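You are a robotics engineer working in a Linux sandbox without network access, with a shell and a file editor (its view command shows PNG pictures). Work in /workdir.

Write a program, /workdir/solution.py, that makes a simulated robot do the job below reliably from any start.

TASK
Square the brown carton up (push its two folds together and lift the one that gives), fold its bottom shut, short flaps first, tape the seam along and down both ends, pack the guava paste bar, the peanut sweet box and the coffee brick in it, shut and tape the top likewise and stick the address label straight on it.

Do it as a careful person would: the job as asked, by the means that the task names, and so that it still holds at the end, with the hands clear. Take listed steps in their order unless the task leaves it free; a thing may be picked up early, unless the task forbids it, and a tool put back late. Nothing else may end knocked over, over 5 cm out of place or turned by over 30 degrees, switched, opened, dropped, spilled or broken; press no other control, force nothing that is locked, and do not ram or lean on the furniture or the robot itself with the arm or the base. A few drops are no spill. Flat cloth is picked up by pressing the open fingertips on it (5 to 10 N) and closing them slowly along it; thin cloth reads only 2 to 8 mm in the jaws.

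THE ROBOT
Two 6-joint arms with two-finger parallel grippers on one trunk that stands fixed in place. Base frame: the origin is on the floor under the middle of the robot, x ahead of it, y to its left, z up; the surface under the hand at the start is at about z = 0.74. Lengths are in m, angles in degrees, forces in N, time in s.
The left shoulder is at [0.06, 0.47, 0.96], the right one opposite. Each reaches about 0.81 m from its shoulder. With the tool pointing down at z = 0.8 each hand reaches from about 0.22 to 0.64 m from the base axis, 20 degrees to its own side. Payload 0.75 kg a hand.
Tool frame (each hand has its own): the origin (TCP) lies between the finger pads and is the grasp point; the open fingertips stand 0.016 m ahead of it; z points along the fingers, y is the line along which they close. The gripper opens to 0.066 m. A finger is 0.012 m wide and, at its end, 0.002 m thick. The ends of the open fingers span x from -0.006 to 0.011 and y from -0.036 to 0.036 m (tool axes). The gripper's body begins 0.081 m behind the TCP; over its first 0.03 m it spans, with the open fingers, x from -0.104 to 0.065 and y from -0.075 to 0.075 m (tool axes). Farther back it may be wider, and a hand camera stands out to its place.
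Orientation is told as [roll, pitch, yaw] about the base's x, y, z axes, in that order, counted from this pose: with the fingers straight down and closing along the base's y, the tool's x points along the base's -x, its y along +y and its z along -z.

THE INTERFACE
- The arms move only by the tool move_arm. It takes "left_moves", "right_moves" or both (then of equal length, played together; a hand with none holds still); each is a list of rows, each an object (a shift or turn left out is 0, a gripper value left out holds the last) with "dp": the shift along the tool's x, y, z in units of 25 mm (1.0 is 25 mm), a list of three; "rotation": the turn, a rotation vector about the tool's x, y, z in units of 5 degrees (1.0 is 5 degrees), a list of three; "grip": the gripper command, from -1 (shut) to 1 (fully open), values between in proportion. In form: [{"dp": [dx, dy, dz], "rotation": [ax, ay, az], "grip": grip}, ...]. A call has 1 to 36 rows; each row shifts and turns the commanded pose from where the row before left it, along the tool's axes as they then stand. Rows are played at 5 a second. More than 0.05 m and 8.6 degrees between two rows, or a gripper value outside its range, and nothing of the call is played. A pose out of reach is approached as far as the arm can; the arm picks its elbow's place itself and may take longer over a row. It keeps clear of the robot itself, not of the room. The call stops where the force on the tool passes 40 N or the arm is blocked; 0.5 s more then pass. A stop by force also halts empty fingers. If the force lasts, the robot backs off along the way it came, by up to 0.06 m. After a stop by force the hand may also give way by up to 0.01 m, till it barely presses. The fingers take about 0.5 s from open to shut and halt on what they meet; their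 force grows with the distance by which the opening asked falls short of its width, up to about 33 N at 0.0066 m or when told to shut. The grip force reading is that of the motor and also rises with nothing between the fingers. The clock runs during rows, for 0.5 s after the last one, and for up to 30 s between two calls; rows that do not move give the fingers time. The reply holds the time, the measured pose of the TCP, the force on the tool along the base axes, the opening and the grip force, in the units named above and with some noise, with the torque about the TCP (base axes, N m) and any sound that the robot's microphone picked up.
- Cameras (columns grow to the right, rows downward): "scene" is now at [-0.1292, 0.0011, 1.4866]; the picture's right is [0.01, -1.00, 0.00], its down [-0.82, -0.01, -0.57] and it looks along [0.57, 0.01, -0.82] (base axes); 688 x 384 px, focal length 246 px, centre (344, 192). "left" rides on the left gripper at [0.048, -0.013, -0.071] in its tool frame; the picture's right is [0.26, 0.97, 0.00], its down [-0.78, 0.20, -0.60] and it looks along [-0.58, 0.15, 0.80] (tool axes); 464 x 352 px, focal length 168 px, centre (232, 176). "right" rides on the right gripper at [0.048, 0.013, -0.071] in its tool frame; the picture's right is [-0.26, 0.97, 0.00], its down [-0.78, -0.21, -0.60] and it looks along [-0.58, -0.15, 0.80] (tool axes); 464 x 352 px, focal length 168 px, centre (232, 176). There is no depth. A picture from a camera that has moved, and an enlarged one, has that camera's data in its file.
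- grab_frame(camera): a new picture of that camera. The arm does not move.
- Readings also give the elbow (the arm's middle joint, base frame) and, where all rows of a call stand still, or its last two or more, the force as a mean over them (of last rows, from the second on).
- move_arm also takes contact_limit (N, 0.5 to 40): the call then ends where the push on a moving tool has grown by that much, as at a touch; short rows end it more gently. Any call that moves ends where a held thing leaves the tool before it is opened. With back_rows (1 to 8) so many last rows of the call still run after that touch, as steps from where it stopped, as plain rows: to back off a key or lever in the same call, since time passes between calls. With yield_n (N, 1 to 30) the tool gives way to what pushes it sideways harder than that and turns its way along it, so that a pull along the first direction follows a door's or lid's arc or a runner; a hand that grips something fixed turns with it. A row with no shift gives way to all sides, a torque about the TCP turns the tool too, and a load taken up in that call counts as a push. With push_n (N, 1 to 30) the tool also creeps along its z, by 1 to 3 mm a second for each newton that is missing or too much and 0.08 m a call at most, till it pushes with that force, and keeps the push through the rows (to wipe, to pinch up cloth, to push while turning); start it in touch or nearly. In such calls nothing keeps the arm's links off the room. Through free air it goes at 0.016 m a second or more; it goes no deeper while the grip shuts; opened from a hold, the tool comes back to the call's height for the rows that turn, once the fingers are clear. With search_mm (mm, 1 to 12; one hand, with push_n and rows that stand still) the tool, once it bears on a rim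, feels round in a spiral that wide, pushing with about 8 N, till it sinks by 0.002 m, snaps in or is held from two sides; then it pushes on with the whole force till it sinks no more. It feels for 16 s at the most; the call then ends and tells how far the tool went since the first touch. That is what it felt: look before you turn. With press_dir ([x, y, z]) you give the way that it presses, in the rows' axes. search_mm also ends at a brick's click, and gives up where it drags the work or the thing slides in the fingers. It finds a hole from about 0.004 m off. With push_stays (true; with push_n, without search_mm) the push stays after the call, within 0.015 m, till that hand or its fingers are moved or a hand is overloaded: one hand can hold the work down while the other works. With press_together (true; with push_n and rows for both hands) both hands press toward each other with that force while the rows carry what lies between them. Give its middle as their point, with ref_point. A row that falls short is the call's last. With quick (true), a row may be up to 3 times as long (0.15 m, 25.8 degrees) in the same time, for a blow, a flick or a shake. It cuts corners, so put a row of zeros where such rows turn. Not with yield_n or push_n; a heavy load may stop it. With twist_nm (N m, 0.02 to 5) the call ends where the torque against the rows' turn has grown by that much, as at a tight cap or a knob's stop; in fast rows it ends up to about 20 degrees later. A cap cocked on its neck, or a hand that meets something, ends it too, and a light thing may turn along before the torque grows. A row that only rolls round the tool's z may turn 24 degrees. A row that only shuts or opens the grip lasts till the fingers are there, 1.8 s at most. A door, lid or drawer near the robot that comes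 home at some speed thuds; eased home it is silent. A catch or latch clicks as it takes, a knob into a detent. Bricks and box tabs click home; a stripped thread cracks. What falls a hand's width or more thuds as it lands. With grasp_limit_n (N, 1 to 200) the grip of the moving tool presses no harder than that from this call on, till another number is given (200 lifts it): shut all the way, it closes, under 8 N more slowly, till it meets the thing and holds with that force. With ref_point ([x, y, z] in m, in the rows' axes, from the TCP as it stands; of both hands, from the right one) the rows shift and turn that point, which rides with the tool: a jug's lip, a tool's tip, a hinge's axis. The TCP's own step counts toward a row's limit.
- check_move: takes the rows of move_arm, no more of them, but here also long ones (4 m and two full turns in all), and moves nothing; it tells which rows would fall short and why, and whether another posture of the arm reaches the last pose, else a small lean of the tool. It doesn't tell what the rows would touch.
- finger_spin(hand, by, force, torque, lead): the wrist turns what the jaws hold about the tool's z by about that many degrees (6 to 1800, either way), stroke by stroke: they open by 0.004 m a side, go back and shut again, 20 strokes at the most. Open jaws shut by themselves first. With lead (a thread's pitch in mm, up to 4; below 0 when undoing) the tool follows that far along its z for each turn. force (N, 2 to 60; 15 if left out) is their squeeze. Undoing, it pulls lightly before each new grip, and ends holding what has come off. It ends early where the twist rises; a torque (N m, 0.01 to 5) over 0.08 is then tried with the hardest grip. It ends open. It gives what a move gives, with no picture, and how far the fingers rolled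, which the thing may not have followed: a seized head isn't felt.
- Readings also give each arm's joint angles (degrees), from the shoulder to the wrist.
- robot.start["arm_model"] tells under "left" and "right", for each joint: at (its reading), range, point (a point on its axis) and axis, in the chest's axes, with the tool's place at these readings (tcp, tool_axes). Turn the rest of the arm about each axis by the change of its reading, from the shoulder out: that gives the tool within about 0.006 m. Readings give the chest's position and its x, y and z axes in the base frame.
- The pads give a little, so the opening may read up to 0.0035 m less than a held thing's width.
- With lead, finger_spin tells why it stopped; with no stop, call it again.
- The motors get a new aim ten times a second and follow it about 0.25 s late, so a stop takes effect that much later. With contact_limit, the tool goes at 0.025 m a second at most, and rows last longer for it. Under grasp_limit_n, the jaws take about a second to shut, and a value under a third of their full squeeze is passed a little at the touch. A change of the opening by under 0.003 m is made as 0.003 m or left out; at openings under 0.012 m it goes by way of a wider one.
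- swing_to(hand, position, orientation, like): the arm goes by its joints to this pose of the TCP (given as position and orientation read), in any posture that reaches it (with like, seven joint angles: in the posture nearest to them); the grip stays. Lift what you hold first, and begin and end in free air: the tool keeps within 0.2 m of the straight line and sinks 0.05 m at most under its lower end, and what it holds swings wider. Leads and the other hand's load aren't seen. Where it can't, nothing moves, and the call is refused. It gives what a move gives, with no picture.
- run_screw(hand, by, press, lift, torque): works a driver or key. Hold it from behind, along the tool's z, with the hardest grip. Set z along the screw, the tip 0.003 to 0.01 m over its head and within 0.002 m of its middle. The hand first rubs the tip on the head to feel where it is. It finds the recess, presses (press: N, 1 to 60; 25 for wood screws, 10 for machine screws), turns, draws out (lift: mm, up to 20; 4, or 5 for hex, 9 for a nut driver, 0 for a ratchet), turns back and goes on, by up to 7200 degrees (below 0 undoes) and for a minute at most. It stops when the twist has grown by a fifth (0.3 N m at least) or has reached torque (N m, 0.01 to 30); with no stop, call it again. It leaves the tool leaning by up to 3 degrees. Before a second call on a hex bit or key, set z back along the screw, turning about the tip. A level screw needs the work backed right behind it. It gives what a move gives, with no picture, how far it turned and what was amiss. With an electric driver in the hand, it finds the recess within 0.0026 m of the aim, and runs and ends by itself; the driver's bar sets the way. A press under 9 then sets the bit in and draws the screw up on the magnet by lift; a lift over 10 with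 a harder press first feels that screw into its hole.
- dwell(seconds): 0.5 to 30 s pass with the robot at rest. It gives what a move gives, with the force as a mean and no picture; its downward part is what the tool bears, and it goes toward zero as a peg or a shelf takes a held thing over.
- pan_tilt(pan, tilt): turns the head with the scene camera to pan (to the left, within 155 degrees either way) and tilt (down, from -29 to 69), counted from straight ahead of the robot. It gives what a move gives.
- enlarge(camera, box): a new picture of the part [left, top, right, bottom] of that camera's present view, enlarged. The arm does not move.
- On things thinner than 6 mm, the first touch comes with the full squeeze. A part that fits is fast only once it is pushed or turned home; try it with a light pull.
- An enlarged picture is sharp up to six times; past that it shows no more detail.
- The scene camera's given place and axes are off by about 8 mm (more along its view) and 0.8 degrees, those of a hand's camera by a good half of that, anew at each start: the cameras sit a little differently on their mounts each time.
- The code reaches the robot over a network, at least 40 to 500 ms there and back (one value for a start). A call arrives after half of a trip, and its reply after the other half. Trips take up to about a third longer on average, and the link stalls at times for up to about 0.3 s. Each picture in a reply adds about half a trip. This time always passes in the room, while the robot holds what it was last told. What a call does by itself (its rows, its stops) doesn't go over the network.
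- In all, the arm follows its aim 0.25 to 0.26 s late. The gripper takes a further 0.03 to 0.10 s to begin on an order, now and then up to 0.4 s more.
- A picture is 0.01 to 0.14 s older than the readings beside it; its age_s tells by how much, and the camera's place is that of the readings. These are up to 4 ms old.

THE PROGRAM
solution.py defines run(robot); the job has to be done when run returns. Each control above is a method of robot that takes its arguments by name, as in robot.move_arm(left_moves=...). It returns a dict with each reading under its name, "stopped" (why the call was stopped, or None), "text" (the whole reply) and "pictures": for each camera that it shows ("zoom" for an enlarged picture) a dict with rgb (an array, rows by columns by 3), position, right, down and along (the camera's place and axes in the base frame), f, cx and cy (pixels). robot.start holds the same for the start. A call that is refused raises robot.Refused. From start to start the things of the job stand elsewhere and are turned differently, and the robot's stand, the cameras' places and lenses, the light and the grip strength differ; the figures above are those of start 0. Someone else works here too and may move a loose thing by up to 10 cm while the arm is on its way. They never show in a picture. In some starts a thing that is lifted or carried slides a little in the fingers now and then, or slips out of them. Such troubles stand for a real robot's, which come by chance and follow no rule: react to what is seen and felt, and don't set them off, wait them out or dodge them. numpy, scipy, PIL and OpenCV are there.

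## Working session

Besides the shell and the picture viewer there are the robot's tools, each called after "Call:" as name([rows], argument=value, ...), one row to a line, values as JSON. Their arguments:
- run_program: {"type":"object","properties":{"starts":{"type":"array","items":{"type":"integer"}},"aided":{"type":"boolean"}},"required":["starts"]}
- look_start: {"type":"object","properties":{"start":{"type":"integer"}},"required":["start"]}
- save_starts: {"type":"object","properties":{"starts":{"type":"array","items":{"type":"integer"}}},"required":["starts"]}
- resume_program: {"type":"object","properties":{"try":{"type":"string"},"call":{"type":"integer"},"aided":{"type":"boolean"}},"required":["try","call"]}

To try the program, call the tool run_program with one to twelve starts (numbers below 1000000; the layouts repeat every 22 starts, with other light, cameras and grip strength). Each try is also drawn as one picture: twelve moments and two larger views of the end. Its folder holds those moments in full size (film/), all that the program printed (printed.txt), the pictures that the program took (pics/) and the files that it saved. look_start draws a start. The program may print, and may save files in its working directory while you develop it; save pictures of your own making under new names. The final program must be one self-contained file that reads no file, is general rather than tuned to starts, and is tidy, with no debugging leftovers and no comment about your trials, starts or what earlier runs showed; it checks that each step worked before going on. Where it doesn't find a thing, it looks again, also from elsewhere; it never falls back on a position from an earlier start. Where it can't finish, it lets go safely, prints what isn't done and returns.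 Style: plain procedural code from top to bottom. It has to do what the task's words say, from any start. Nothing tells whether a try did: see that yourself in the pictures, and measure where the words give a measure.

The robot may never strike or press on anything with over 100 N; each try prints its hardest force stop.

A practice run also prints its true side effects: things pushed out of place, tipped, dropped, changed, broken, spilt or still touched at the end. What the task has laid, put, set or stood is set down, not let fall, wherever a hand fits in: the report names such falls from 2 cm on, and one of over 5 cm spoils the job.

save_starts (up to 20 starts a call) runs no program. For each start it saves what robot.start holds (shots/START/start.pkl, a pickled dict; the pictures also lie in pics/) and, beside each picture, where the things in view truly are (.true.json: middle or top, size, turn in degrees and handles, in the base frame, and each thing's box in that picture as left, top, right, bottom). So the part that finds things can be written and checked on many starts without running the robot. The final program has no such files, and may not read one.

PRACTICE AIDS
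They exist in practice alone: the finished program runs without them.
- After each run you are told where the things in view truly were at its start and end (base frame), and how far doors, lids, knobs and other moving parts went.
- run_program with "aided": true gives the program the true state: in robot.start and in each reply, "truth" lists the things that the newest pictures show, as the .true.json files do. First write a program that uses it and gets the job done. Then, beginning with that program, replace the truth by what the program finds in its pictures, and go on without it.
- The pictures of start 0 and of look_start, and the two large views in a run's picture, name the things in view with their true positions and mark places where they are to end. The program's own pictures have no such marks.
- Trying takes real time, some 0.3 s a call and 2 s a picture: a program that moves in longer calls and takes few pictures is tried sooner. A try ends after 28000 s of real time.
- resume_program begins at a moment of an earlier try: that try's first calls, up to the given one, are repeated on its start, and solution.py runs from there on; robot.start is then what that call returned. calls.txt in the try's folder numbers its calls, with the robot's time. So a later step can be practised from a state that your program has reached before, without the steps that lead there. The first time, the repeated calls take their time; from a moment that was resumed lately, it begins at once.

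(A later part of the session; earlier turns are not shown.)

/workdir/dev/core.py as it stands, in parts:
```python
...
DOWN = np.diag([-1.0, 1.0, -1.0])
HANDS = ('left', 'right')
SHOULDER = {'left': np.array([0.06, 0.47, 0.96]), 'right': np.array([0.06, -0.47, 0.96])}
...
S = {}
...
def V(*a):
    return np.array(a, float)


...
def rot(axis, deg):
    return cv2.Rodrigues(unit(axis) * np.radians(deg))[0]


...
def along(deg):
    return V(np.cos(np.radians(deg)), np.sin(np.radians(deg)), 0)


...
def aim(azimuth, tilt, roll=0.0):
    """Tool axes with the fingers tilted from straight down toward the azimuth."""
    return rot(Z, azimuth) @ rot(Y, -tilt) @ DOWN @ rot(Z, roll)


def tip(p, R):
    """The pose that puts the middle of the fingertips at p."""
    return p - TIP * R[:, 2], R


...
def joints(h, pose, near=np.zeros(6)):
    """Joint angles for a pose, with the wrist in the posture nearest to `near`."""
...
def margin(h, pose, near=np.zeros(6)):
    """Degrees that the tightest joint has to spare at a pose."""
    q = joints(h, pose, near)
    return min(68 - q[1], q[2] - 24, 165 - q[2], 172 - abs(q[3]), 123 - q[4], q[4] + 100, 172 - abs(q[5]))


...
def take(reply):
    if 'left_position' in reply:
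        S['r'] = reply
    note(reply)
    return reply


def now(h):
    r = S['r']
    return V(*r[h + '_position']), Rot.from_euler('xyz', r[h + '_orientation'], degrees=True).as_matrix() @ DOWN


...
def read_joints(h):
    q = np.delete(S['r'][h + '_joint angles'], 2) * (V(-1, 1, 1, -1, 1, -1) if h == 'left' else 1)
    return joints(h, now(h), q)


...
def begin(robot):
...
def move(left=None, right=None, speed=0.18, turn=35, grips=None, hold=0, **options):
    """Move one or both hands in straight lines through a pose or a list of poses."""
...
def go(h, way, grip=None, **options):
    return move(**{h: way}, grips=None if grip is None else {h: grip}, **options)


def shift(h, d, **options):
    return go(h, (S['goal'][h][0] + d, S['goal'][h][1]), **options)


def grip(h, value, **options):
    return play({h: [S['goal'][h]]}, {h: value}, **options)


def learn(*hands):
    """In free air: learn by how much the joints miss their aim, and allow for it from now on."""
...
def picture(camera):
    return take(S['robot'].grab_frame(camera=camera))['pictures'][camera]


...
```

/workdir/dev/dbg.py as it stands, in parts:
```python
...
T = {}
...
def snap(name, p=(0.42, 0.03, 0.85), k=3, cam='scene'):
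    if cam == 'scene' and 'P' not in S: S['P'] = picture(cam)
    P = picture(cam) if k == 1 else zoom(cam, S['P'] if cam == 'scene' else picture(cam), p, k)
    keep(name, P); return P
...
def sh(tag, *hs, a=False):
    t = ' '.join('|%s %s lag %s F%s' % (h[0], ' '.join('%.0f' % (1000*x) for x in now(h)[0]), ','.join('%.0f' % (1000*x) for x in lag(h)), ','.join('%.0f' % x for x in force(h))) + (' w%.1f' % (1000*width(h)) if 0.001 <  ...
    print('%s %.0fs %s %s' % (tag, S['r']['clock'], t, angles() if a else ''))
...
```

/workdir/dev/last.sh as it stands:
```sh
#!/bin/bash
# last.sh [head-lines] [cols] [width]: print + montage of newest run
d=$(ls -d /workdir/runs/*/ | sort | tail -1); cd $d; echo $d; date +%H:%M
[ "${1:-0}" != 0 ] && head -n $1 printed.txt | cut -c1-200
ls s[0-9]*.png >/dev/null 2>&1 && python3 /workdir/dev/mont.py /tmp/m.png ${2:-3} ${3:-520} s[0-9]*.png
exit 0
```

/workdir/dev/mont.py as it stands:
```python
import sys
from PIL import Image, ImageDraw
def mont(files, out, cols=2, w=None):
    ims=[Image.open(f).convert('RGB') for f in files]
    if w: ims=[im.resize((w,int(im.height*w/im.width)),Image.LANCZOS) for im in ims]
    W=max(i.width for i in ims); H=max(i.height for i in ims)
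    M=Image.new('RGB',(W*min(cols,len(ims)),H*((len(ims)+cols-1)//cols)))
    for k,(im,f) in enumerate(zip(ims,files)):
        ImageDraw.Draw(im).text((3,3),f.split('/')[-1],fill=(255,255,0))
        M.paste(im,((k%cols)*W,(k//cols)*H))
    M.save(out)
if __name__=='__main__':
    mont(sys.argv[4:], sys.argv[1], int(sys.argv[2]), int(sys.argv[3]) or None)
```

View /tmp/m.png

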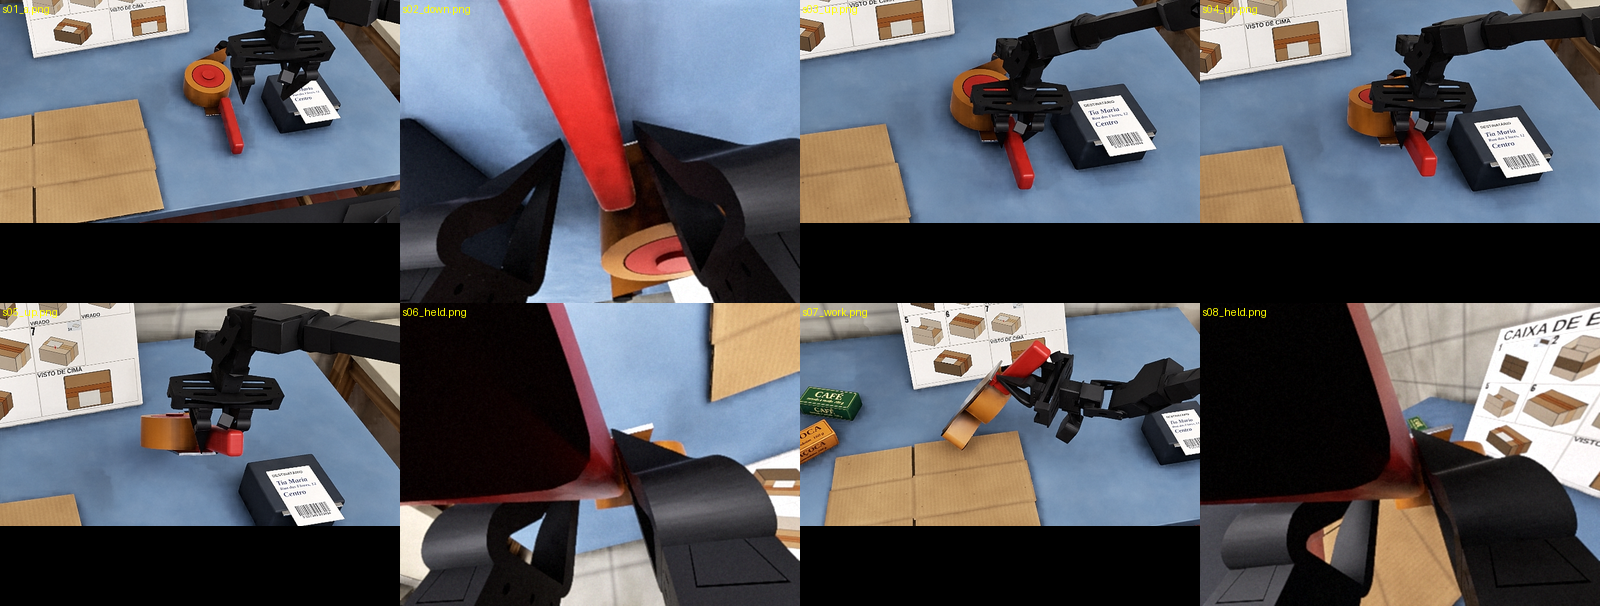

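```bash
cd /workdir/dev
cat > k1.py <<'E'
exec(open('core.py').read())
np.set_printoptions(precision=3,suppress=True,linewidth=200)
ROLLER=V(0.1415,-0.0505,0); GRIP=V(-0.047,-0.018,-0.006)
def hand(roller,az,psi,al=35):
    a=along(az); t=np.cross(Z,a); gx=-Z*np.cos(np.radians(psi))-t*np.sin(np.radians(psi)); G=np.stack([gx,np.cross(-a,gx),-a],1)
    return roller+G@(GRIP-ROLLER), G@rot(Y,-al)@DOWN
for top in (0.93,0.845):
  for c,az in (((0.44,0),60),((0.42,0),45),((0.42,-0.03),90),((0.45,0.0),75),((0.40,-0.03),30),((0.42,-0.1),10)):
    t=np.cross(Z,along(az)); C=V(*c,top); q=V(0,0,0,0,60,0); print(top,c,az)
    for s,dz,psi in ((-0.132,-0.055,-5),(-0.132,0.012,-5),(0,0.012,20),(0.132,0.012,45),(0.132,-0.07,48)):
        g=hand(C+s*t+dz*Z,az,psi); q=joints('right',g,q); print('   ',q.round(),round(margin('right',g,q)),(g[0]-0.2*g[1][:,2]).round(2))
E
python3 k1.py
```

```text
0.93 (0.44, 0) 60
    [ 27.  36.  53.  40.  49. 135.] 29 [ 0.53 -0.23  1.17]
    [ 27.  39.  34.  33.  62. 146.] 10 [ 0.53 -0.23  1.24]
    [ 57.  16.  73. -16.  35. 175.] -3 [ 0.3  -0.1   1.24]
    [ 88.  29.  64. -63.  56. 206.] -34 [0.08 0.03 1.18]
    [ 89.  33.  74. -75.  53. 222.] -50 [0.07 0.03 1.09]
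0.93 (0.42, 0) 45
    [ 30.  18.  83.  31.  30. 148.] 24 [ 0.44 -0.25  1.17]
    [ 30.  17.  71.  23.  41. 157.] 15 [ 0.44 -0.25  1.24]
    [ 64.  19.  68. -39.  47. 204.] -32 [ 0.26 -0.06  1.24]
    [ 88.  56.  16. -60.  80. 194.] -22 [0.08 0.12 1.18]
    [ 89.  64.  16. -64.  77. 200.] -28 [0.07 0.13 1.09]
0.93 (0.42, -0.03) 90
    [ 27.  57.  16.  49.  81. 124.] -8 [ 0.61 -0.19  1.17]
    [ 27.  52.  16.  49.  85. 128.] -8 [ 0.61 -0.19  1.24]
    [ 45.   8.  84.  41.  43. 105.] 60 [ 0.35 -0.19  1.24]
    [ 83. -12. 119. 115. -19.  21.] 46 [ 0.1  -0.19  1.18]
    [ 85.  -4. 130.  62. -24.  76.] 35 [ 0.08 -0.19  1.09]
0.93 (0.45, 0.0) 75
    [ 27.  57.  16.  43.  72. 134.] -8 [ 0.59 -0.2   1.17]
    [ 27.  51.  16.  42.  76. 138.] -8 [ 0.59 -0.2   1.24]
    [ 50.  15.  74.  16.  35. 136.] 36 [ 0.34 -0.13  1.24]
    [ 85.  10.  93. -67.  36. 208.] -36 [ 0.1  -0.07  1.18]
    [ 86.  16. 102. -91.  35. 235.] -63 [ 0.08 -0.07  1.09]
0.93 (0.4, -0.03) 30
    [  33.    2.  104.    1.   19. -175.] -3 [ 0.36 -0.27  1.17]
    [  33.   -0.   94.    0.   31. -174.] -2 [ 0.36 -0.27  1.24]
    [  69.   19.   68.  -50.   61. -139.] 33 [ 0.23 -0.05  1.24]
    [  86.   58.   16.  -65.   90. -159.] -8 [0.1  0.17 1.18]
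    [  87.   66.   16.  -67.   88. -154.] -8 [0.1  0.18 1.09]
0.93 (0.42, -0.1) 10
    [  33.  -12.  119.  -42.   24. -123.] 46 [ 0.3  -0.32  1.17]
    [  33.  -14.  109.  -28.   35. -139.] 33 [ 0.3  -0.32  1.24]
    [  65.   20.   67.  -55.   74. -128.] 43 [ 0.25 -0.06  1.24]
    [  77.   59.   16.  -68.  100. -154.] -8 [0.21 0.19 1.18]
    [  78.   66.   16.  -68.   98. -149.] -8 [0.21 0.2  1.09]
0.845 (0.44, 0) 60
    [ 27.  38.  66.  51.  39. 120.] 30 [ 0.53 -0.23  1.09]
    [ 27.  36.  57.  42.  47. 132.] 32 [ 0.53 -0.23  1.16]
    [ 57.  18.  86. -26.  21. 187.] -15 [ 0.3  -0.1   1.15]
    [ 88.  32.  75. -73.  51. 223.] -51 [0.08 0.03 1.09]
    [ 89.  40.  79. -84.  51. 237.] -65 [0.07 0.03 1.  ]
0.845 (0.42, 0) 45
    [ 30.  23.  92.  53.  19. 124.] 45 [ 0.44 -0.25  1.09]
    [ 30.  18.  85.  34.  27. 144.] 28 [ 0.44 -0.25  1.16]
    [ 64.  21.  82. -51.  36. 220.] -48 [ 0.26 -0.06  1.15]
    [ 88.  60.  23. -63.  74. 204.] -32 [0.08 0.12 1.09]
    [ 89.  65.  31. -68.  71. 215.] -43 [0.07 0.13 1.  ]
0.845 (0.42, -0.03) 90
    [ 27.  65.  16.  51.  77. 118.] -8 [ 0.61 -0.19  1.09]
    [ 27.  59.  16.  50.  80. 123.] -8 [ 0.61 -0.19  1.16]
    [45. 11. 96. 56. 33. 86.] 57 [ 0.35 -0.19  1.15]
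    [ 83.  -4. 129.  63. -20.  76.] 36 [ 0.1  -0.19  1.09]
    [ 85.   9. 135.  37. -36. 104.] 30 [ 0.08 -0.19  1.  ]
0.845 (0.45, 0.0) 75
    [ 27.  64.  16.  45.  66. 128.] -8 [ 0.59 -0.2   1.09]
    [ 27.  58.  16.  43.  71. 133.] -8 [ 0.59 -0.2   1.16]
    [ 50.  17.  87.  27.  21. 124.] 48 [ 0.34 -0.13  1.15]
    [ 85.  15. 102.  92. -33.  54.] 53 [ 0.1  -0.07  1.09]
    [ 86.  26. 107.  71. -38.  77.] 42 [ 0.08 -0.07  1.  ]
0.845 (0.4, -0.03) 30
    [  33.    8.  114.    4.    3. -178.] -6 [ 0.36 -0.27  1.09]
    [  33.    3.  107.    1.   15. -175.] -3 [ 0.36 -0.27  1.16]
    [  69.   21.   82.  -58.   51. -124.] 47 [ 0.23 -0.05  1.15]
    [  86.   65.   16.  -65.   87. -152.] -8 [0.1  0.17 1.09]
    [  87.   73.   16.  -67.   85. -147.] -8 [0.1  0.18 1.  ]
0.845 (0.42, -0.1) 10
    [ 33.  -4. 129. -87.  16. -76.] 36 [ 0.3  -0.32  1.09]
    [  33.  -10.  122.  -48.   22. -117.] 43 [ 0.3  -0.32  1.16]
    [  65.   21.   81.  -60.   65. -114.] 47 [ 0.25 -0.06  1.15]
    [  77.   65.   16.  -67.   97. -147.] -8 [0.21 0.19 1.09]
    [  78.   73.   16.  -67.   95. -143.] -8 [0.21 0.2  1.  ]
```

```bash
cd /workdir/dev; cat > gl.py <<'E'
ROLLER=V(0.1415,-0.0505,0); GRIP=V(-0.047,-0.018,-0.006)
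def gun_truth():
    t=T['red tape gun']; return V(*t['centre']), rot(Z,t['yaw'])
def gun_axes(az,psi):
    a=along(az); t=np.cross(Z,a); gx=-Z*np.cos(np.radians(psi))-t*np.sin(np.radians(psi)); return np.stack([gx,np.cross(-a,gx),-a],1)
def hand(roller,az,psi,al):
    G=gun_axes(az,psi)
    return roller+G@(GRIP-ROLLER), G@rot(Y,-al)@DOWN@rot(Z,180)
def gt():
    t=T['red tape gun']; print('  gun',t['centre'],t['yaw'],t['tilt'],t['handles'], {k:v for k,v in t.items() if k not in ('centre','yaw','tilt','handles','name','size','foot_top_z','box','at')}, [k for k in T if 'tape' in k][1:])
E
cat > g2.py <<'E'
def run(robot):
    begin(robot)
    take(robot.pan_tilt(pan=-10,tilt=45))
    move(right=(V(0.3,-0.3,1.0),DOWN),left=(V(0.35,0.3,1.0),DOWN))
    snap('a',(0.42,-0.25,0.8),3)
    g,G=gun_truth()
    p=g+G@GRIP
    R=G@rot(Y,-20)@DOWN@rot(Z,180)
    go('right',[(p+0.12*Z,G@DOWN@rot(Z,-80)),(p+0.07*Z,R)],grip=0.5); learn('right'); print(S['q']['right'])
    go('right',(p,R),speed=0.06); sh('down','right')
    snap('down',p,4)
    grip('right',-1); sh('shut','right')
    for dz in (0.05,0.1,0.05):
        shift('right',dz*Z,speed=0.06); sh('up','right'); snap('up',now('right')[0],4); gt()
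    take(robot.dwell(seconds=3)); picture('scene'); gt()
    go('right',hand(V(0.48,-0.05,0.87),55,22,45),speed=0.1,turn=25); sh('work','right'); print(read_joints('right'))
    snap('work',now('right')[0]-0.08*Z,3); gt()
    snap('held',k=1,cam='right')
E
cat core.py dbg.py gl.py g2.py > ../solution.py
```

```text
(no output)
```

Call:
run_program(starts=[5], aided=true)

```text
start 5: the program ran to its end; ended at 28 s after 19 calls; force stops 0; side effects: yd gun is still touched; picture: runs/014_start5/film.png
truly, at the start (base frame, m): brown carton middle [0.386, 0.149, 0.742], turned -90.0 degrees; guava paste bar middle [0.328, 0.419, 0.759], turned 126.0 degrees; brown carton inside top [0.342, 0.149, 0.828], turned -90.0 degrees; peanut sweet box middle [0.555, 0.333, 0.759], turned -58.0 degrees; coffee brick middle [0.679, 0.294, 0.761], turned -110.0 degrees; address label middle [0.41, -0.486, 0.815], turned -89.0 degrees; brown carton left wall middle [0.386, 0.184, 0.749], turned to 2.0 degrees (shut 90.0, open 0.0); brown carton left top flap middle [0.476, 0.185, 0.749], turned to 0.0 degrees (shut 90.0, open 0.0); brown carton left bottom flap middle [0.296, 0.184, 0.749], turned to 0.0 degrees (shut 90.0, open 0.0); brown carton back bottom flap middle [0.293, -0.021, 0.752], turned to 0.0 degrees (shut 90.0, open 0.0); brown carton front top flap middle [0.48, 0.149, 0.742], turned to 0.0 degrees (shut 90.0, open 0.0); brown carton back wall middle [0.387, -0.021, 0.752], turned to 178.0 degrees (shut 90.0, open 0.0); brown carton front bottom flap middle [0.293, 0.148, 0.742], turned to 0.0 degrees (shut 90.0, open 0.0); brown carton back top flap middle [0.481, -0.02, 0.752], turned to 0.0 degrees (shut 90.0, open 0.0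)
truly, at the end (base frame, m): brown carton middle [0.386, 0.149, 0.742], turned -90.0 degrees; guava paste bar middle [0.328, 0.419, 0.759], turned 126.0 degrees; brown carton inside top [0.342, 0.149, 0.828], turned -90.0 degrees; peanut sweet box middle [0.555, 0.333, 0.759], turned -58.0 degrees; coffee brick middle [0.679, 0.294, 0.761], turned -110.0 degrees; address label middle [0.41, -0.486, 0.815], turned -89.0 degrees; red tape gun middle [0.469, -0.054, 1.003], turned -28.0 degrees; brown carton left wall middle [0.386, 0.184, 0.749], turned to 2.0 degrees (shut 90.0, open 0.0); brown carton left bottom flap middle [0.296, 0.184, 0.749], turned to 0.0 degrees (shut 90.0, open 0.0); brown carton back top flap middle [0.481, -0.02, 0.752], turned to 0.0 degrees (shut 90.0, open 0.0); brown carton back wall middle [0.387, -0.021, 0.752], turned to 178.0 degrees (shut 90.0, open 0.0); brown carton front bottom flap middle [0.293, 0.148, 0.742], turned to 0.0 degrees (shut 90.0, open 0.0); brown carton left top flap middle [0.476, 0.185, 0.749], turned to 0.0 degrees (shut 90.0, open 0.0); brown carton front top flap middle [0.48, 0.149, 0.742], turned to 0.0 degrees (shut 90.0, open 0.0); brown carton back bottom flap middle [0.293, -0.021, 0.752], turned to 0.0 degrees (shut 90.0, open 0.0); leaflet middle [0.828, -0.103, 0.873], turned -85.0 degrees
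truly, parts that move: brown carton left wall turns from 90 (shut) to 0 (open) degrees: 2 at the start, 2 to 2 on the way, 2 at the end; brown carton left top flap turns from 90 (shut) to 0 (open) degrees: 0 at the start, 0 to 0 on the way, 0 at the end; brown carton left bottom flap turns from 90 (shut) to 0 (open) degrees: 0 at the start, 0 to 0 on the way, 0 at the end; brown carton back bottom flap turns from 90 (shut) to 0 (open) degrees: 0 at the start, 0 to 0 on the way, 0 at the end; brown carton front top flap turns from 90 (shut) to 0 (open) degrees: 0 at the start, 0 to 0 on the way, 0 at the end; brown carton back wall turns from 90 (shut) to 0 (open) degrees: 178 at the start, 178 to 178 on the way, 178 at the end; brown carton front bottom flap turns from 90 (shut) to 0 (open) degrees: 0 at the start, 0 to 0 on the way, 0 at the end; brown carton back top flap turns from 90 (shut) to 0 (open) degrees: 0 at the start, 0 to 0 on the way, 0 at the end
[  25.6794   15.9506  118.7506  -20.7336   29.5337 -132.6312]
down 12s |r 446 -325 762 lag 1,2,1 F0,0,3 w50.2 
shut 13s |r 445 -323 762 lag 1,1,1 F-3,-2,5 w22.4 
up 14s |r 443 -324 809 lag 3,1,4 F2,1,-11 w21.8 
  gun [0.495, -0.318, 0.807] -7.0 14 [[0.403, -0.324, 0.828]] {} []
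up 17s |r 443 -323 906 lag 4,-0,7 F2,1,-9 w21.8 
  gun [0.494, -0.312, 0.891] -5.0 30 [[0.411, -0.323, 0.937]] {} []
up 18s |r 443 -322 956 lag 4,-1,7 F2,2,-9 w21.8 
  gun [0.493, -0.309, 0.941] -4.0 30 [[0.411, -0.321, 0.987]] {} []
  gun [0.494, -0.309, 0.943] -4.0 30 [[0.411, -0.321, 0.989]] {} []
work 28s |r 447 -21 1046 lag 4,-1,11 F-6,-9,-6 w21.8 
[ 53.8852  18.8309  79.5693 -22.9573  37.6652   2.9405]
  gun [0.469, -0.054, 1.003] -28.0 92 [[0.43, -0.031, 1.087]] {} []
```

```bash
cd /workdir/dev; ./last.sh 0 4 400
```

```text
/workdir/runs/014_start5/
02:37
```

View /tmp/m.png

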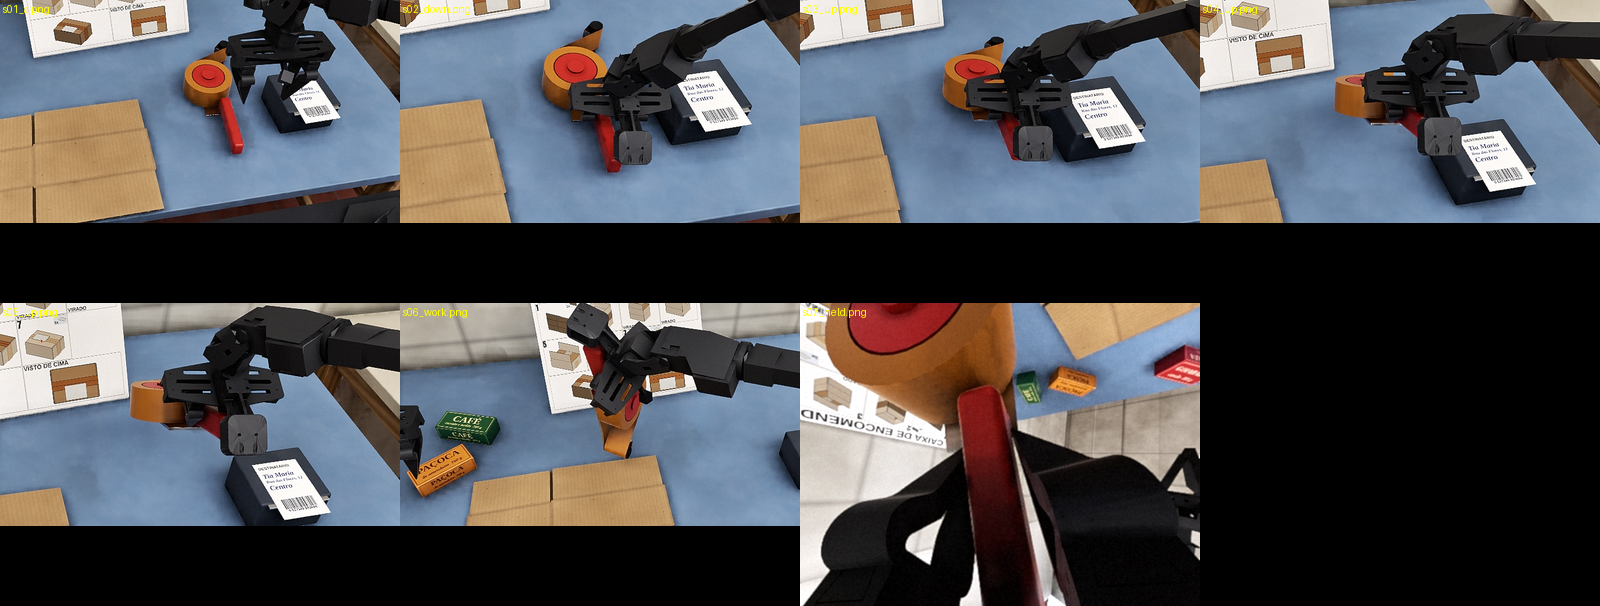

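```bash
cd /workdir/dev
tail -4 ../runs/014_start5/calls.txt | cut -c1-150
cat > g3.py <<'E'
def run(robot):
    begin(robot)
    picture('scene')
    az=55; t=np.cross(Z,along(az)); p=V(0.49,-0.09,0.766)
    RL=aim(-60,25)
    move(left=[tip(V(0.40,0.2,0.82),RL)],right=hand(p+0.04*Z,az,22,47),grips={'left':1}); learn(*HANDS)
    move(left=tip(V(0.40,0.2,0.742),RL),right=hand(p+0.02*Z,az,22,47),speed=0.05); sh('above',*HANDS)
    for dz in (0.012,0.006,0,-0.006):
        go('right',hand(p+dz*Z,az,22,47),speed=0.03); sh('dz','right')
    snap('on',p,6); gt()
    p=p-0.006*Z
    for d in (0.02,0.05,0.1,0.15):
        go('right',hand(p+d*t,az,22,47),speed=0.04); sh('d','right')
    snap('run',p+0.08*t,5); gt()
    p=p+0.15*t
    go('right',hand(p+0.03*Z+0.03*t,az,22,47),speed=0.04); sh('lift','right'); snap('lift',p,6)
    p=p+0.03*Z+0.03*t
    for psi in (0,-15,-30):
        go('right',hand(p,az,psi,47),speed=0.06,turn=15); sh('lean','right'); snap('lean',p,6); print([k for k in S['r'] if 'sound' in k or 'hear' in k], S['r'].get('sound'))
    go('right',hand(p+0.05*Z+0.03*t,az,-20,47),speed=0.04); sh('away','right'); snap('away',p,4); gt()
E
cat core.py dbg.py gl.py g3.py > ../solution.py
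```

```text
16 22.3 s grab_frame
17 27.7 s move_arm
18 27.8 s enlarge
19 27.9 s grab_frame
```

Call:
resume_program(try="014_start5", call=19, aided=true)

```text
start 5: the program ran to its end; ended at 54 s after 24 calls; force stops 0; side effects: yd carton left is still touched; yd gun is still touched; picture: runs/015_start5/film.png
truly, at the start (base frame, m): brown carton middle [0.386, 0.149, 0.742], turned -90.0 degrees; guava paste bar middle [0.328, 0.419, 0.759], turned 126.0 degrees; brown carton inside top [0.342, 0.149, 0.828], turned -90.0 degrees; peanut sweet box middle [0.555, 0.333, 0.759], turned -58.0 degrees; coffee brick middle [0.679, 0.294, 0.761], turned -110.0 degrees; address label middle [0.41, -0.486, 0.815], turned -89.0 degrees; brown carton left wall middle [0.386, 0.184, 0.749], turned to 2.0 degrees (shut 90.0, open 0.0); brown carton left top flap middle [0.476, 0.185, 0.749], turned to 0.0 degrees (shut 90.0, open 0.0); brown carton left bottom flap middle [0.296, 0.184, 0.749], turned to 0.0 degrees (shut 90.0, open 0.0); brown carton back bottom flap middle [0.293, -0.021, 0.752], turned to 0.0 degrees (shut 90.0, open 0.0); brown carton front top flap middle [0.48, 0.149, 0.742], turned to 0.0 degrees (shut 90.0, open 0.0); brown carton back wall middle [0.387, -0.021, 0.752], turned to 178.0 degrees (shut 90.0, open 0.0); brown carton front bottom flap middle [0.293, 0.148, 0.742], turned to 0.0 degrees (shut 90.0, open 0.0); brown carton back top flap middle [0.481, -0.02, 0.752], turned to 0.0 degrees (shut 90.0, open 0.0)
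truly, at the end (base frame, m): brown carton middle [0.395, 0.142, 0.742], turned -90.0 degrees; guava paste bar middle [0.328, 0.419, 0.759], turned 126.0 degrees; brown carton inside top [0.35, 0.142, 0.828], turned -90.0 degrees; peanut sweet box middle [0.555, 0.333, 0.759], turned -58.0 degrees; coffee brick middle [0.679, 0.294, 0.761], turned -110.0 degrees; address label middle [0.41, -0.486, 0.815], turned -89.0 degrees; brown carton left wall middle [0.394, 0.177, 0.748], turned to 2.0 degrees (shut 90.0, open 0.0); red tape gun middle [0.401, -0.031, 0.958], turned 136.0 degrees; brown carton left top flap middle [0.484, 0.178, 0.748], turned to 0.0 degrees (shut 90.0, open 0.0); brown carton front top flap middle [0.488, 0.143, 0.742], turned to 0.0 degrees (shut 90.0, open 0.0); brown carton left bottom flap middle [0.304, 0.177, 0.748], turned to 0.0 degrees (shut 90.0, open 0.0); brown carton front bottom flap middle [0.301, 0.142, 0.742], turned to 0.0 degrees (shut 90.0, open 0.0); brown carton back wall middle [0.395, -0.028, 0.752], turned to 178.0 degrees (shut 90.0, open 0.0); brown carton back top flap middle [0.489, -0.027, 0.751], turned to 0.4 degrees (shut 90.0, open 0.0); brown carton back bottom flap middle [0.301, -0.028, 0.752], turned to 0.0 degrees (shut 90.0, open 0.0); brown carton right bottom flap middle [0.305, -0.063, 0.745], turned to -0.0 degrees (shut 90.0, open 0.0)
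truly, parts that move: brown carton left wall turns from 90 (shut) to 0 (open) degrees: 2 at the start, 2 to 2 on the way, 2 at the end; brown carton left top flap turns from 90 (shut) to 0 (open) degrees: 0 at the start, 0 to 0 on the way, 0 at the end; brown carton left bottom flap turns from 90 (shut) to 0 (open) degrees: 0 at the start, 0 to 0 on the way, 0 at the end; brown carton back bottom flap turns from 90 (shut) to 0 (open) degrees: 0 at the start, 0 to 0 on the way, 0 at the end; brown carton front top flap turns from 90 (shut) to 0 (open) degrees: 0 at the start, 0 to 0 on the way, 0 at the end; brown carton back wall turns from 90 (shut) to 0 (open) degrees: 178 at the start, 178 to 178 on the way, 178 at the end; brown carton front bottom flap turns from 90 (shut) to 0 (open) degrees: 0 at the start, 0 to 0 on the way, 0 at the end; brown carton back top flap turns from 90 (shut) to 0 (open) degrees: 0 at the start, 0 to 0.5 on the way, 0.4 at the end
above 33s |l 401 203 766 lag -5,2,-10 F-12,11,27 |r 461 -62 978 lag -1,0,-5 F-0,1,0 w21.8 
dz 34s |r 461 -62 969 lag -1,0,-4 F0,0,-0 w21.8 
dz 34s |r 461 -62 963 lag -1,1,-4 F-1,0,0 w21.8 
dz 35s |r 462 -62 958 lag -2,0,-5 F1,-0,0 w21.8 
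dz 36s |r 462 -61 958 lag -2,-0,-11 F1,2,4 w21.8 
  gun [0.486, -0.098, 0.916] -28.0 93 [[0.445, -0.073, 0.997]] {} []
d 38s |r 447 -51 957 lag -3,1,-10 F5,4,-0 w21.8 
d 39s |r 423 -35 958 lag -4,2,-11 F3,5,-0 w21.8 
d 41s |r 381 -3 960 lag -3,-2,-13 F-2,-7,1 w21.8 
d 43s |r 342 26 960 lag -5,-2,-13 F-2,-7,3 w21.8 
  gun [0.366, -0.01, 0.916] -31.0 91 [[0.324, 0.016, 0.997]] {} []
lift 45s |r 312 41 977 lag 1,-0,-0 F1,1,-9 w21.8 
lean 47s |r 374 -2 977 lag -1,2,2 F4,8,-6 w21.8 
[] None
lean 49s |r 414 -32 966 lag -3,4,-2 F-7,-6,-4 w21.8 
[] None
lean 50s |r 450 -56 940 lag -4,4,-3 F-7,-5,-3 w21.8 
[] None
away 54s |r 403 -20 1005 lag -4,1,1 F2,2,-10 w21.8 
  gun [0.401, -0.031, 0.958] 136.0 93 [[0.413, -0.045, 1.052]] {} []
```

```bash
cd /workdir/dev; ./last.sh 0 3 520
```

```text
/workdir/runs/015_start5/
02:40
```

View /tmp/m.png

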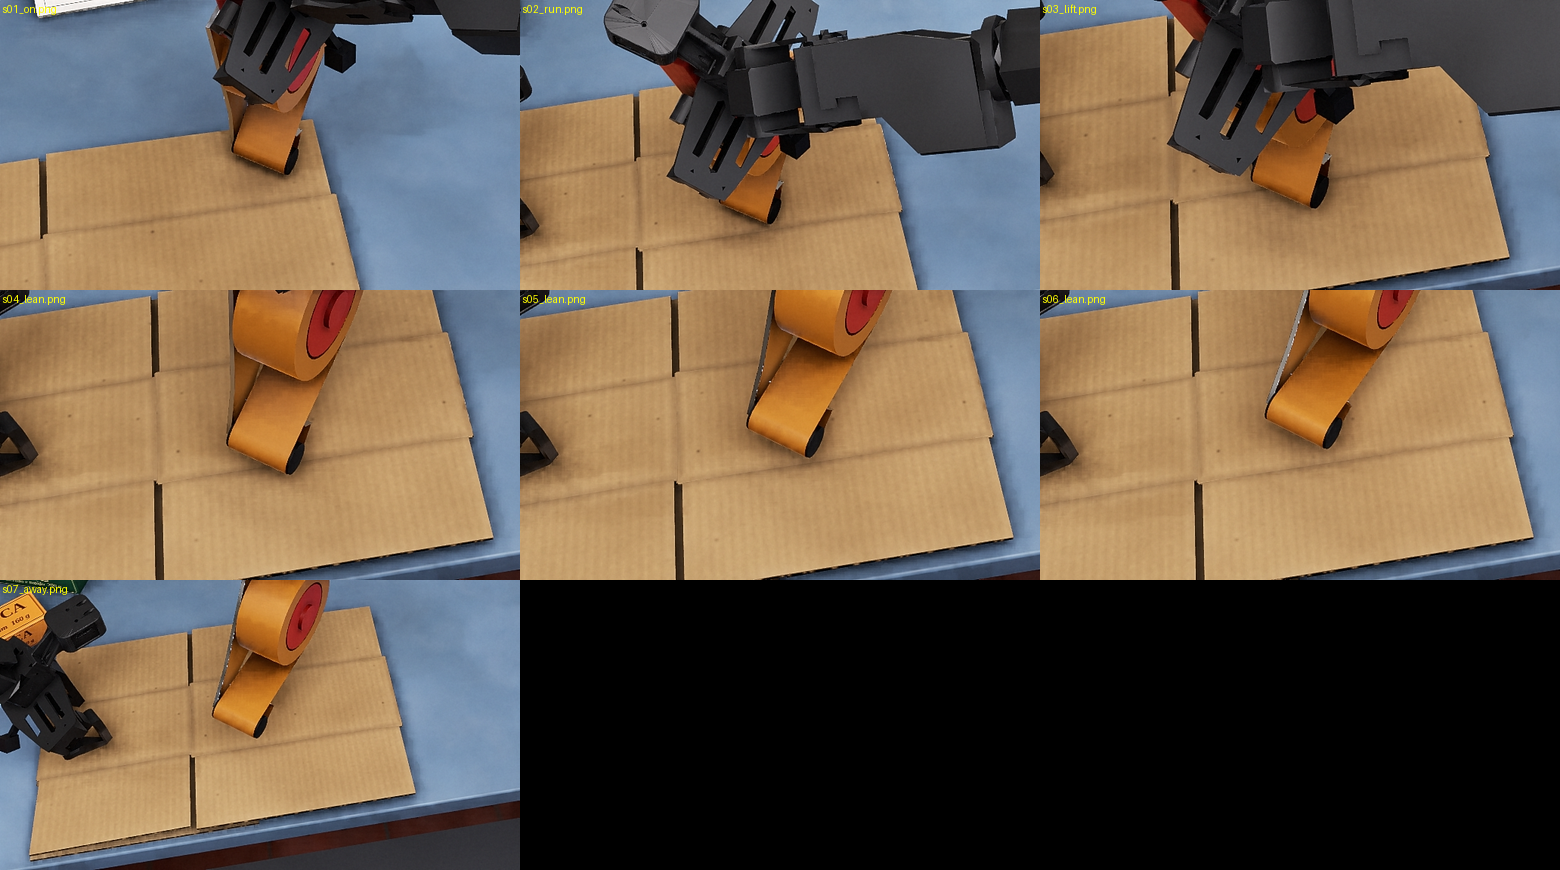

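```bash
cd /workdir/dev; cat > g4.py <<'E'
def run(robot):
    begin(robot)
    picture('scene')
    az=55; t=np.cross(Z,along(az)); 
    RL=aim(-60,25); p=V(0.49,-0.09,0.766)
    move(left=[tip(V(0.40,0.2,0.82),RL)],right=hand(p+0.04*Z,az,22,47),grips={'left':1}); learn(*HANDS)
    go('left',tip(V(0.40,0.2,0.746),RL),speed=0.05)
    for p,psi in ((V(0.49,-0.09,0.766),22),(V(0.40,-0.09,0.766),-15),(V(0.49,0.0,0.766),50)):
        go('right',hand(p+0.04*Z,az,psi,47))
        for dz in (0,-0.01,-0.025):
            go('right',hand(p+dz*Z,az,psi,47),speed=0.03); sh('dz','right')
        p=p-0.025*Z
        go('right',hand(p+0.08*t,az,psi,47),speed=0.04); sh('d','right'); gt()
        snap('run',p+0.04*t,6)
        go('right',hand(p+0.11*t+0.06*Z,az,psi,47),speed=0.04); sh('lift','right'); snap('lift',p+0.06*t,6)
E
cat core.py dbg.py gl.py g4.py > ../solution.py
```

```text
(no output)
```

Call:
resume_program(try="014_start5", call=19, aided=true)

```text
start 5: the program ran to its end; ended at 67 s after 28 calls; force stops 0; side effects: yd carton left is still touched; yd gun is still touched; picture: runs/016_start5/film.png
truly, at the start (base frame, m): brown carton middle [0.386, 0.149, 0.742], turned -90.0 degrees; guava paste bar middle [0.328, 0.419, 0.759], turned 126.0 degrees; brown carton inside top [0.342, 0.149, 0.828], turned -90.0 degrees; peanut sweet box middle [0.555, 0.333, 0.759], turned -58.0 degrees; coffee brick middle [0.679, 0.294, 0.761], turned -110.0 degrees; address label middle [0.41, -0.486, 0.815], turned -89.0 degrees; brown carton left wall middle [0.386, 0.184, 0.749], turned to 2.0 degrees (shut 90.0, open 0.0); brown carton left top flap middle [0.476, 0.185, 0.749], turned to 0.0 degrees (shut 90.0, open 0.0); brown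 carton left bottom flap middle [0.296, 0.184, 0.749], turned to 0.0 degrees (shut 90.0, open 0.0); brown carton back bottom flap middle [0.293, -0.021, 0.752], turned to 0.0 degrees (shut 90.0, open 0.0); brown carton front top flap middle [0.48, 0.149, 0.742], turned to 0.0 degrees (shut 90.0, open 0.0); brown carton back wall middle [0.387, -0.021, 0.752], turned to 178.0 degrees (shut 90.0, open 0.0); brown carton front bottom flap middle [0.293, 0.148, 0.742], turned to 0.0 degrees (shut 90.0, open 0.0); brown carton back top flap middle [0.481, -0.02, 0.752], turned to 0.0 degrees (shut 90.0, open 0.0)
truly, at the end (base frame, m): guava paste bar middle [0.328, 0.419, 0.759], turned 126.0 degrees; brown carton inside top [0.347, 0.145, 0.828], turned -90.0 degrees; peanut sweet box middle [0.555, 0.333, 0.759], turned -58.0 degrees; coffee brick middle [0.679, 0.294, 0.761], turned -110.0 degrees; address label middle [0.41, -0.486, 0.815], turned -89.0 degrees; brown carton left wall middle [0.391, 0.18, 0.749], turned to 2.0 degrees (shut 90.0, open 0.0); red tape gun middle [0.332, 0.089, 0.919], turned -52.0 degrees; brown carton left top flap middle [0.481, 0.181, 0.749], turned to 0.0 degrees (shut 90.0, open 0.0); brown carton front top flap middle [0.485, 0.145, 0.742], turned to 0.0 degrees (shut 90.0, open 0.0); brown carton left bottom flap middle [0.301, 0.18, 0.749], turned to 0.0 degrees (shut 90.0, open 0.0); brown carton front bottom flap middle [0.298, 0.144, 0.742], turned to 0.0 degrees (shut 90.0, open 0.0); brown carton back wall middle [0.392, -0.025, 0.752], turned to 178.0 degrees (shut 90.0, open 0.0); brown carton back bottom flap middle [0.298, -0.025, 0.752], turned to 0.0 degrees (shut 90.0, open 0.0); brown carton back top flap middle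 [0.486, -0.024, 0.751], turned to 0.4 degrees (shut 90.0, open 0.0)
truly, parts that move: brown carton left wall turns from 90 (shut) to 0 (open) degrees: 2 at the start, 2 to 2 on the way, 2 at the end; brown carton left top flap turns from 90 (shut) to 0 (open) degrees: 0 at the start, 0 to 0 on the way, 0 at the end; brown carton left bottom flap turns from 90 (shut) to 0 (open) degrees: 0 at the start, 0 to 0 on the way, 0 at the end; brown carton back bottom flap turns from 90 (shut) to 0 (open) degrees: 0 at the start, 0 to 0 on the way, 0 at the end; brown carton front top flap turns from 90 (shut) to 0 (open) degrees: 0 at the start, 0 to 0 on the way, 0 at the end; brown carton back wall turns from 90 (shut) to 0 (open) degrees: 178 at the start, 178 to 178 on the way, 178 at the end; brown carton front bottom flap turns from 90 (shut) to 0 (open) degrees: 0 at the start, 0 to 0 on the way, 0 at the end; brown carton back top flap turns from 90 (shut) to 0 (open) degrees: 0 at the start, 0 to 0.5 on the way, 0.4 at the end
dz 36s |r 461 -62 958 lag -1,0,-5 F-1,0,-0 w21.8 
dz 37s |r 463 -60 958 lag -3,-2,-15 F1,1,6 w21.8 
dz 38s |r 463 -53 956 lag -3,-8,-28 F1,3,13 w21.8 
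d 41s |r 405 -13 955 lag -11,-3,-27 F-1,-5,8 w21.8 
  gun [0.431, -0.052, 0.915] -36.0 89 [[0.387, -0.021, 0.993]] {} []
lift 43s |r 370 2 988 lag -0,-0,-1 F1,3,-10 w21.8 
dz 47s |r 474 -135 945 lag -4,4,-5 F1,-0,-1 w21.8 
dz 48s |r 474 -135 936 lag -4,4,-6 F1,-0,1 w21.8 
dz 49s |r 476 -132 930 lag -7,1,-15 F1,-1,8 w21.8 
d 52s |r 411 -86 931 lag -7,1,-16 F6,3,1 w21.8 
  gun [0.412, -0.103, 0.884] 142.0 90 [[0.423, -0.11, 0.978]] {} []
lift 54s |r 382 -71 975 lag -3,3,-0 F2,2,-10 w21.8 
dz 59s |r 393 80 922 lag -1,-4,-10 F-2,-3,5 w21.8 
dz 60s |r 393 81 918 lag -0,-5,-16 F0,2,6 w21.8 
dz 61s |r 393 81 907 lag -1,-5,-20 F1,3,7 w22.4 
d 64s |r 333 124 901 lag -6,-2,-14 F-1,-10,3 w23.1 
  gun [0.367, 0.071, 0.884] -50.0 75 [[0.307, 0.135, 0.919]] {} []
lift 66s |r 302 141 946 lag 0,-2,1 F0,2,-9 w21.8
```

```bash
cd /workdir/dev; ./last.sh 0 3 520
```

```text
/workdir/runs/016_start5/
02:42
```

View /tmp/m.png

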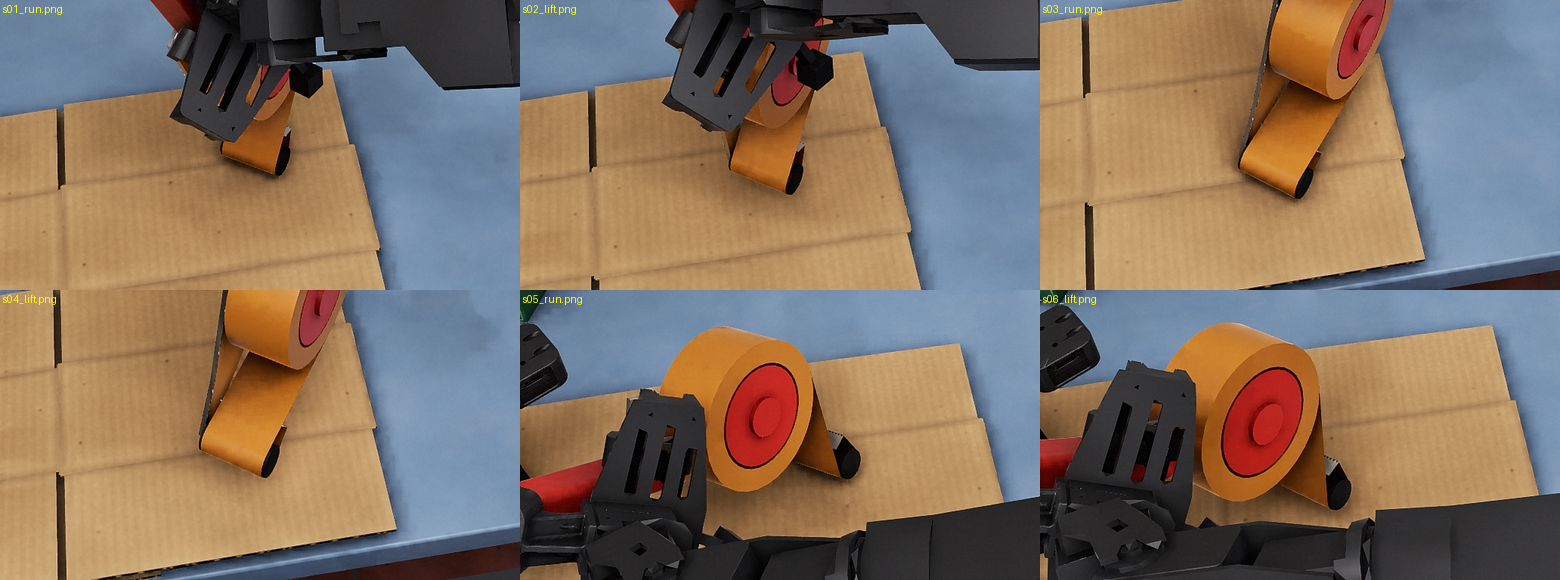

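```bash
cd /workdir/dev
cat > fit3.py <<'E'
exec(open('core.py').read())
import json
np.set_printoptions(precision=2,suppress=True,linewidth=200)
def jac(h,q):
    R=np.eye(3); p=SHOULDER[h].copy(); ax=[]; pt=[]
    for a,ang,off in ((Z,q[0],V(0,0,0)),(Y,q[1],V(0.06,0,0.3)),(Y,q[2],V(0,0,0.2)),(Z,q[3],V(0,0,0.1)),(Y,q[4],V(0,0,0.1)),(Z,q[5],V(0,0,0.1))):
        ax.append(R@a); pt.append(p); R=R@rot(a,ang); p=p+R@off
    return np.array([np.r_[np.cross(a,p-o),a] for a,o in zip(ax,pt)]).T
L=json.load(open('../runs/012_start5/log.json'))
for h in HANDS:
    E=np.array([np.array(e[h]['qc'])-e[h]['qm'] for e in L]); Tq=np.array([-jac(h,np.array(e[h]['qm'])).T@e[h]['w'] for e in L])
    for j in range(6):
        B=np.c_[E[:,j],np.ones(len(E))]; k=np.linalg.lstsq(B,Tq[:,j],rcond=None)[0]
        print(h,j,'kp %.1f off %.2f res %.2f range %.1f..%.1f'%(k[0]*57.3,k[1],(B@k-Tq[:,j]).std(),E[:,j].min(),E[:,j].max()))
E
python3 fit3.py
```

```text
left 0 kp 81.7 off 0.45 res 0.37 range -4.5..0.1
left 1 kp 71.9 off 1.64 res 0.82 range -0.9..0.3
left 2 kp 220.2 off 1.36 res 0.74 range -1.2..0.3
left 3 kp 27.6 off -0.35 res 0.44 range -1.7..-0.0
left 4 kp 143.9 off 0.04 res 0.98 range -0.8..0.7
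left 5 kp 9.5 off -0.04 res 0.10 range -1.9..0.7
right 0 kp 75.9 off -0.36 res 0.38 range 0.1..4.5
right 1 kp 143.5 off 2.69 res 0.90 range -2.6..0.7
right 2 kp 110.3 off 0.16 res 0.77 range -1.5..-0.8
right 3 kp 38.8 off 0.36 res 0.19 range -0.2..1.5
right 4 kp 211.3 off -1.23 res 0.65 range -0.5..0.9
right 5 kp 6.1 off 0.01 res 0.07 range 0.0..3.3
```

```bash
cd /workdir/dev; cat >> fit3.py <<'E'
import glob
D=json.load(open(glob.glob('../runs/010_start*/id.json')[0]))['log']; r=np.radians
for h in HANDS:
    E=[];Tq=[];Q=[];Gs=[]
    for e in D:
        d=e[h]; R=Rot.from_euler('xyz',d['orientation'],degrees=True).as_matrix()@DOWN
        qm=joints(h,(V(*d['position']),R)); qc=joints(h,(np.array(d['cp']),np.array(d['cR'])),qm); J=jac(h,qm)
        E.append(qc-qm); Tq.append(-J.T@np.r_[d['force'],d['moment']]); Q.append(qm)
        Gs.append([np.r_[np.sin(r(qm[1]+11.3)),np.sin(r(qm[1]+qm[2])),np.cross(J[3:,j],R[:,2])[2],np.cross(J[3:,j],R[:,0])[2]] for j in range(6)])
    E,Tq,Q,Gs=map(np.array,(E,Tq,Q,Gs))
    for j in range(6):
        B=np.c_[r(E[:,j]),np.ones(len(E)),Gs[:,j]]; k=np.linalg.lstsq(B,Tq[:,j],rcond=None)[0]
        print(h,j,k,'res %.2f of %.2f'%((B@k-Tq[:,j]).std(),Tq[:,j].std()))
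E
python3 fit3.py | tail -12
```

```text
left 0 [46.29 -0.15  0.37  0.05  0.    0.  ] res 0.36 of 0.40
left 1 [12.47  2.49 -0.42 -3.19 -0.51  0.34] res 0.89 of 0.94
left 2 [226.99   3.14  -0.72  -2.76  -0.36   0.5 ] res 1.03 of 2.50
left 3 [-2.47  0.04 -0.06  0.   -0.02 -0.  ] res 0.15 of 0.15
left 4 [-75.57   2.44  -1.81  -2.19   0.76  -0.02] res 1.37 of 1.49
left 5 [-2.13  0.02 -0.04  0.    0.    0.03] res 0.04 of 0.05
right 0 [27.95  0.04  0.24 -0.2   0.    0.  ] res 0.39 of 0.40
right 1 [13.61  5.69 -0.24 -6.21 -0.15  0.02] res 0.74 of 0.80
right 2 [210.2    3.15   0.22  -1.55   0.3    0.64] res 0.94 of 2.26
right 3 [-4.7  -0.87  0.16  0.87  0.34  0.02] res 0.14 of 0.15
right 4 [-82.35   6.58  -0.75  -7.27   0.21   0.92] res 1.25 of 1.39
right 5 [ 0.34  0.07 -0.   -0.08  0.   -0.03] res 0.04 of 0.04
```

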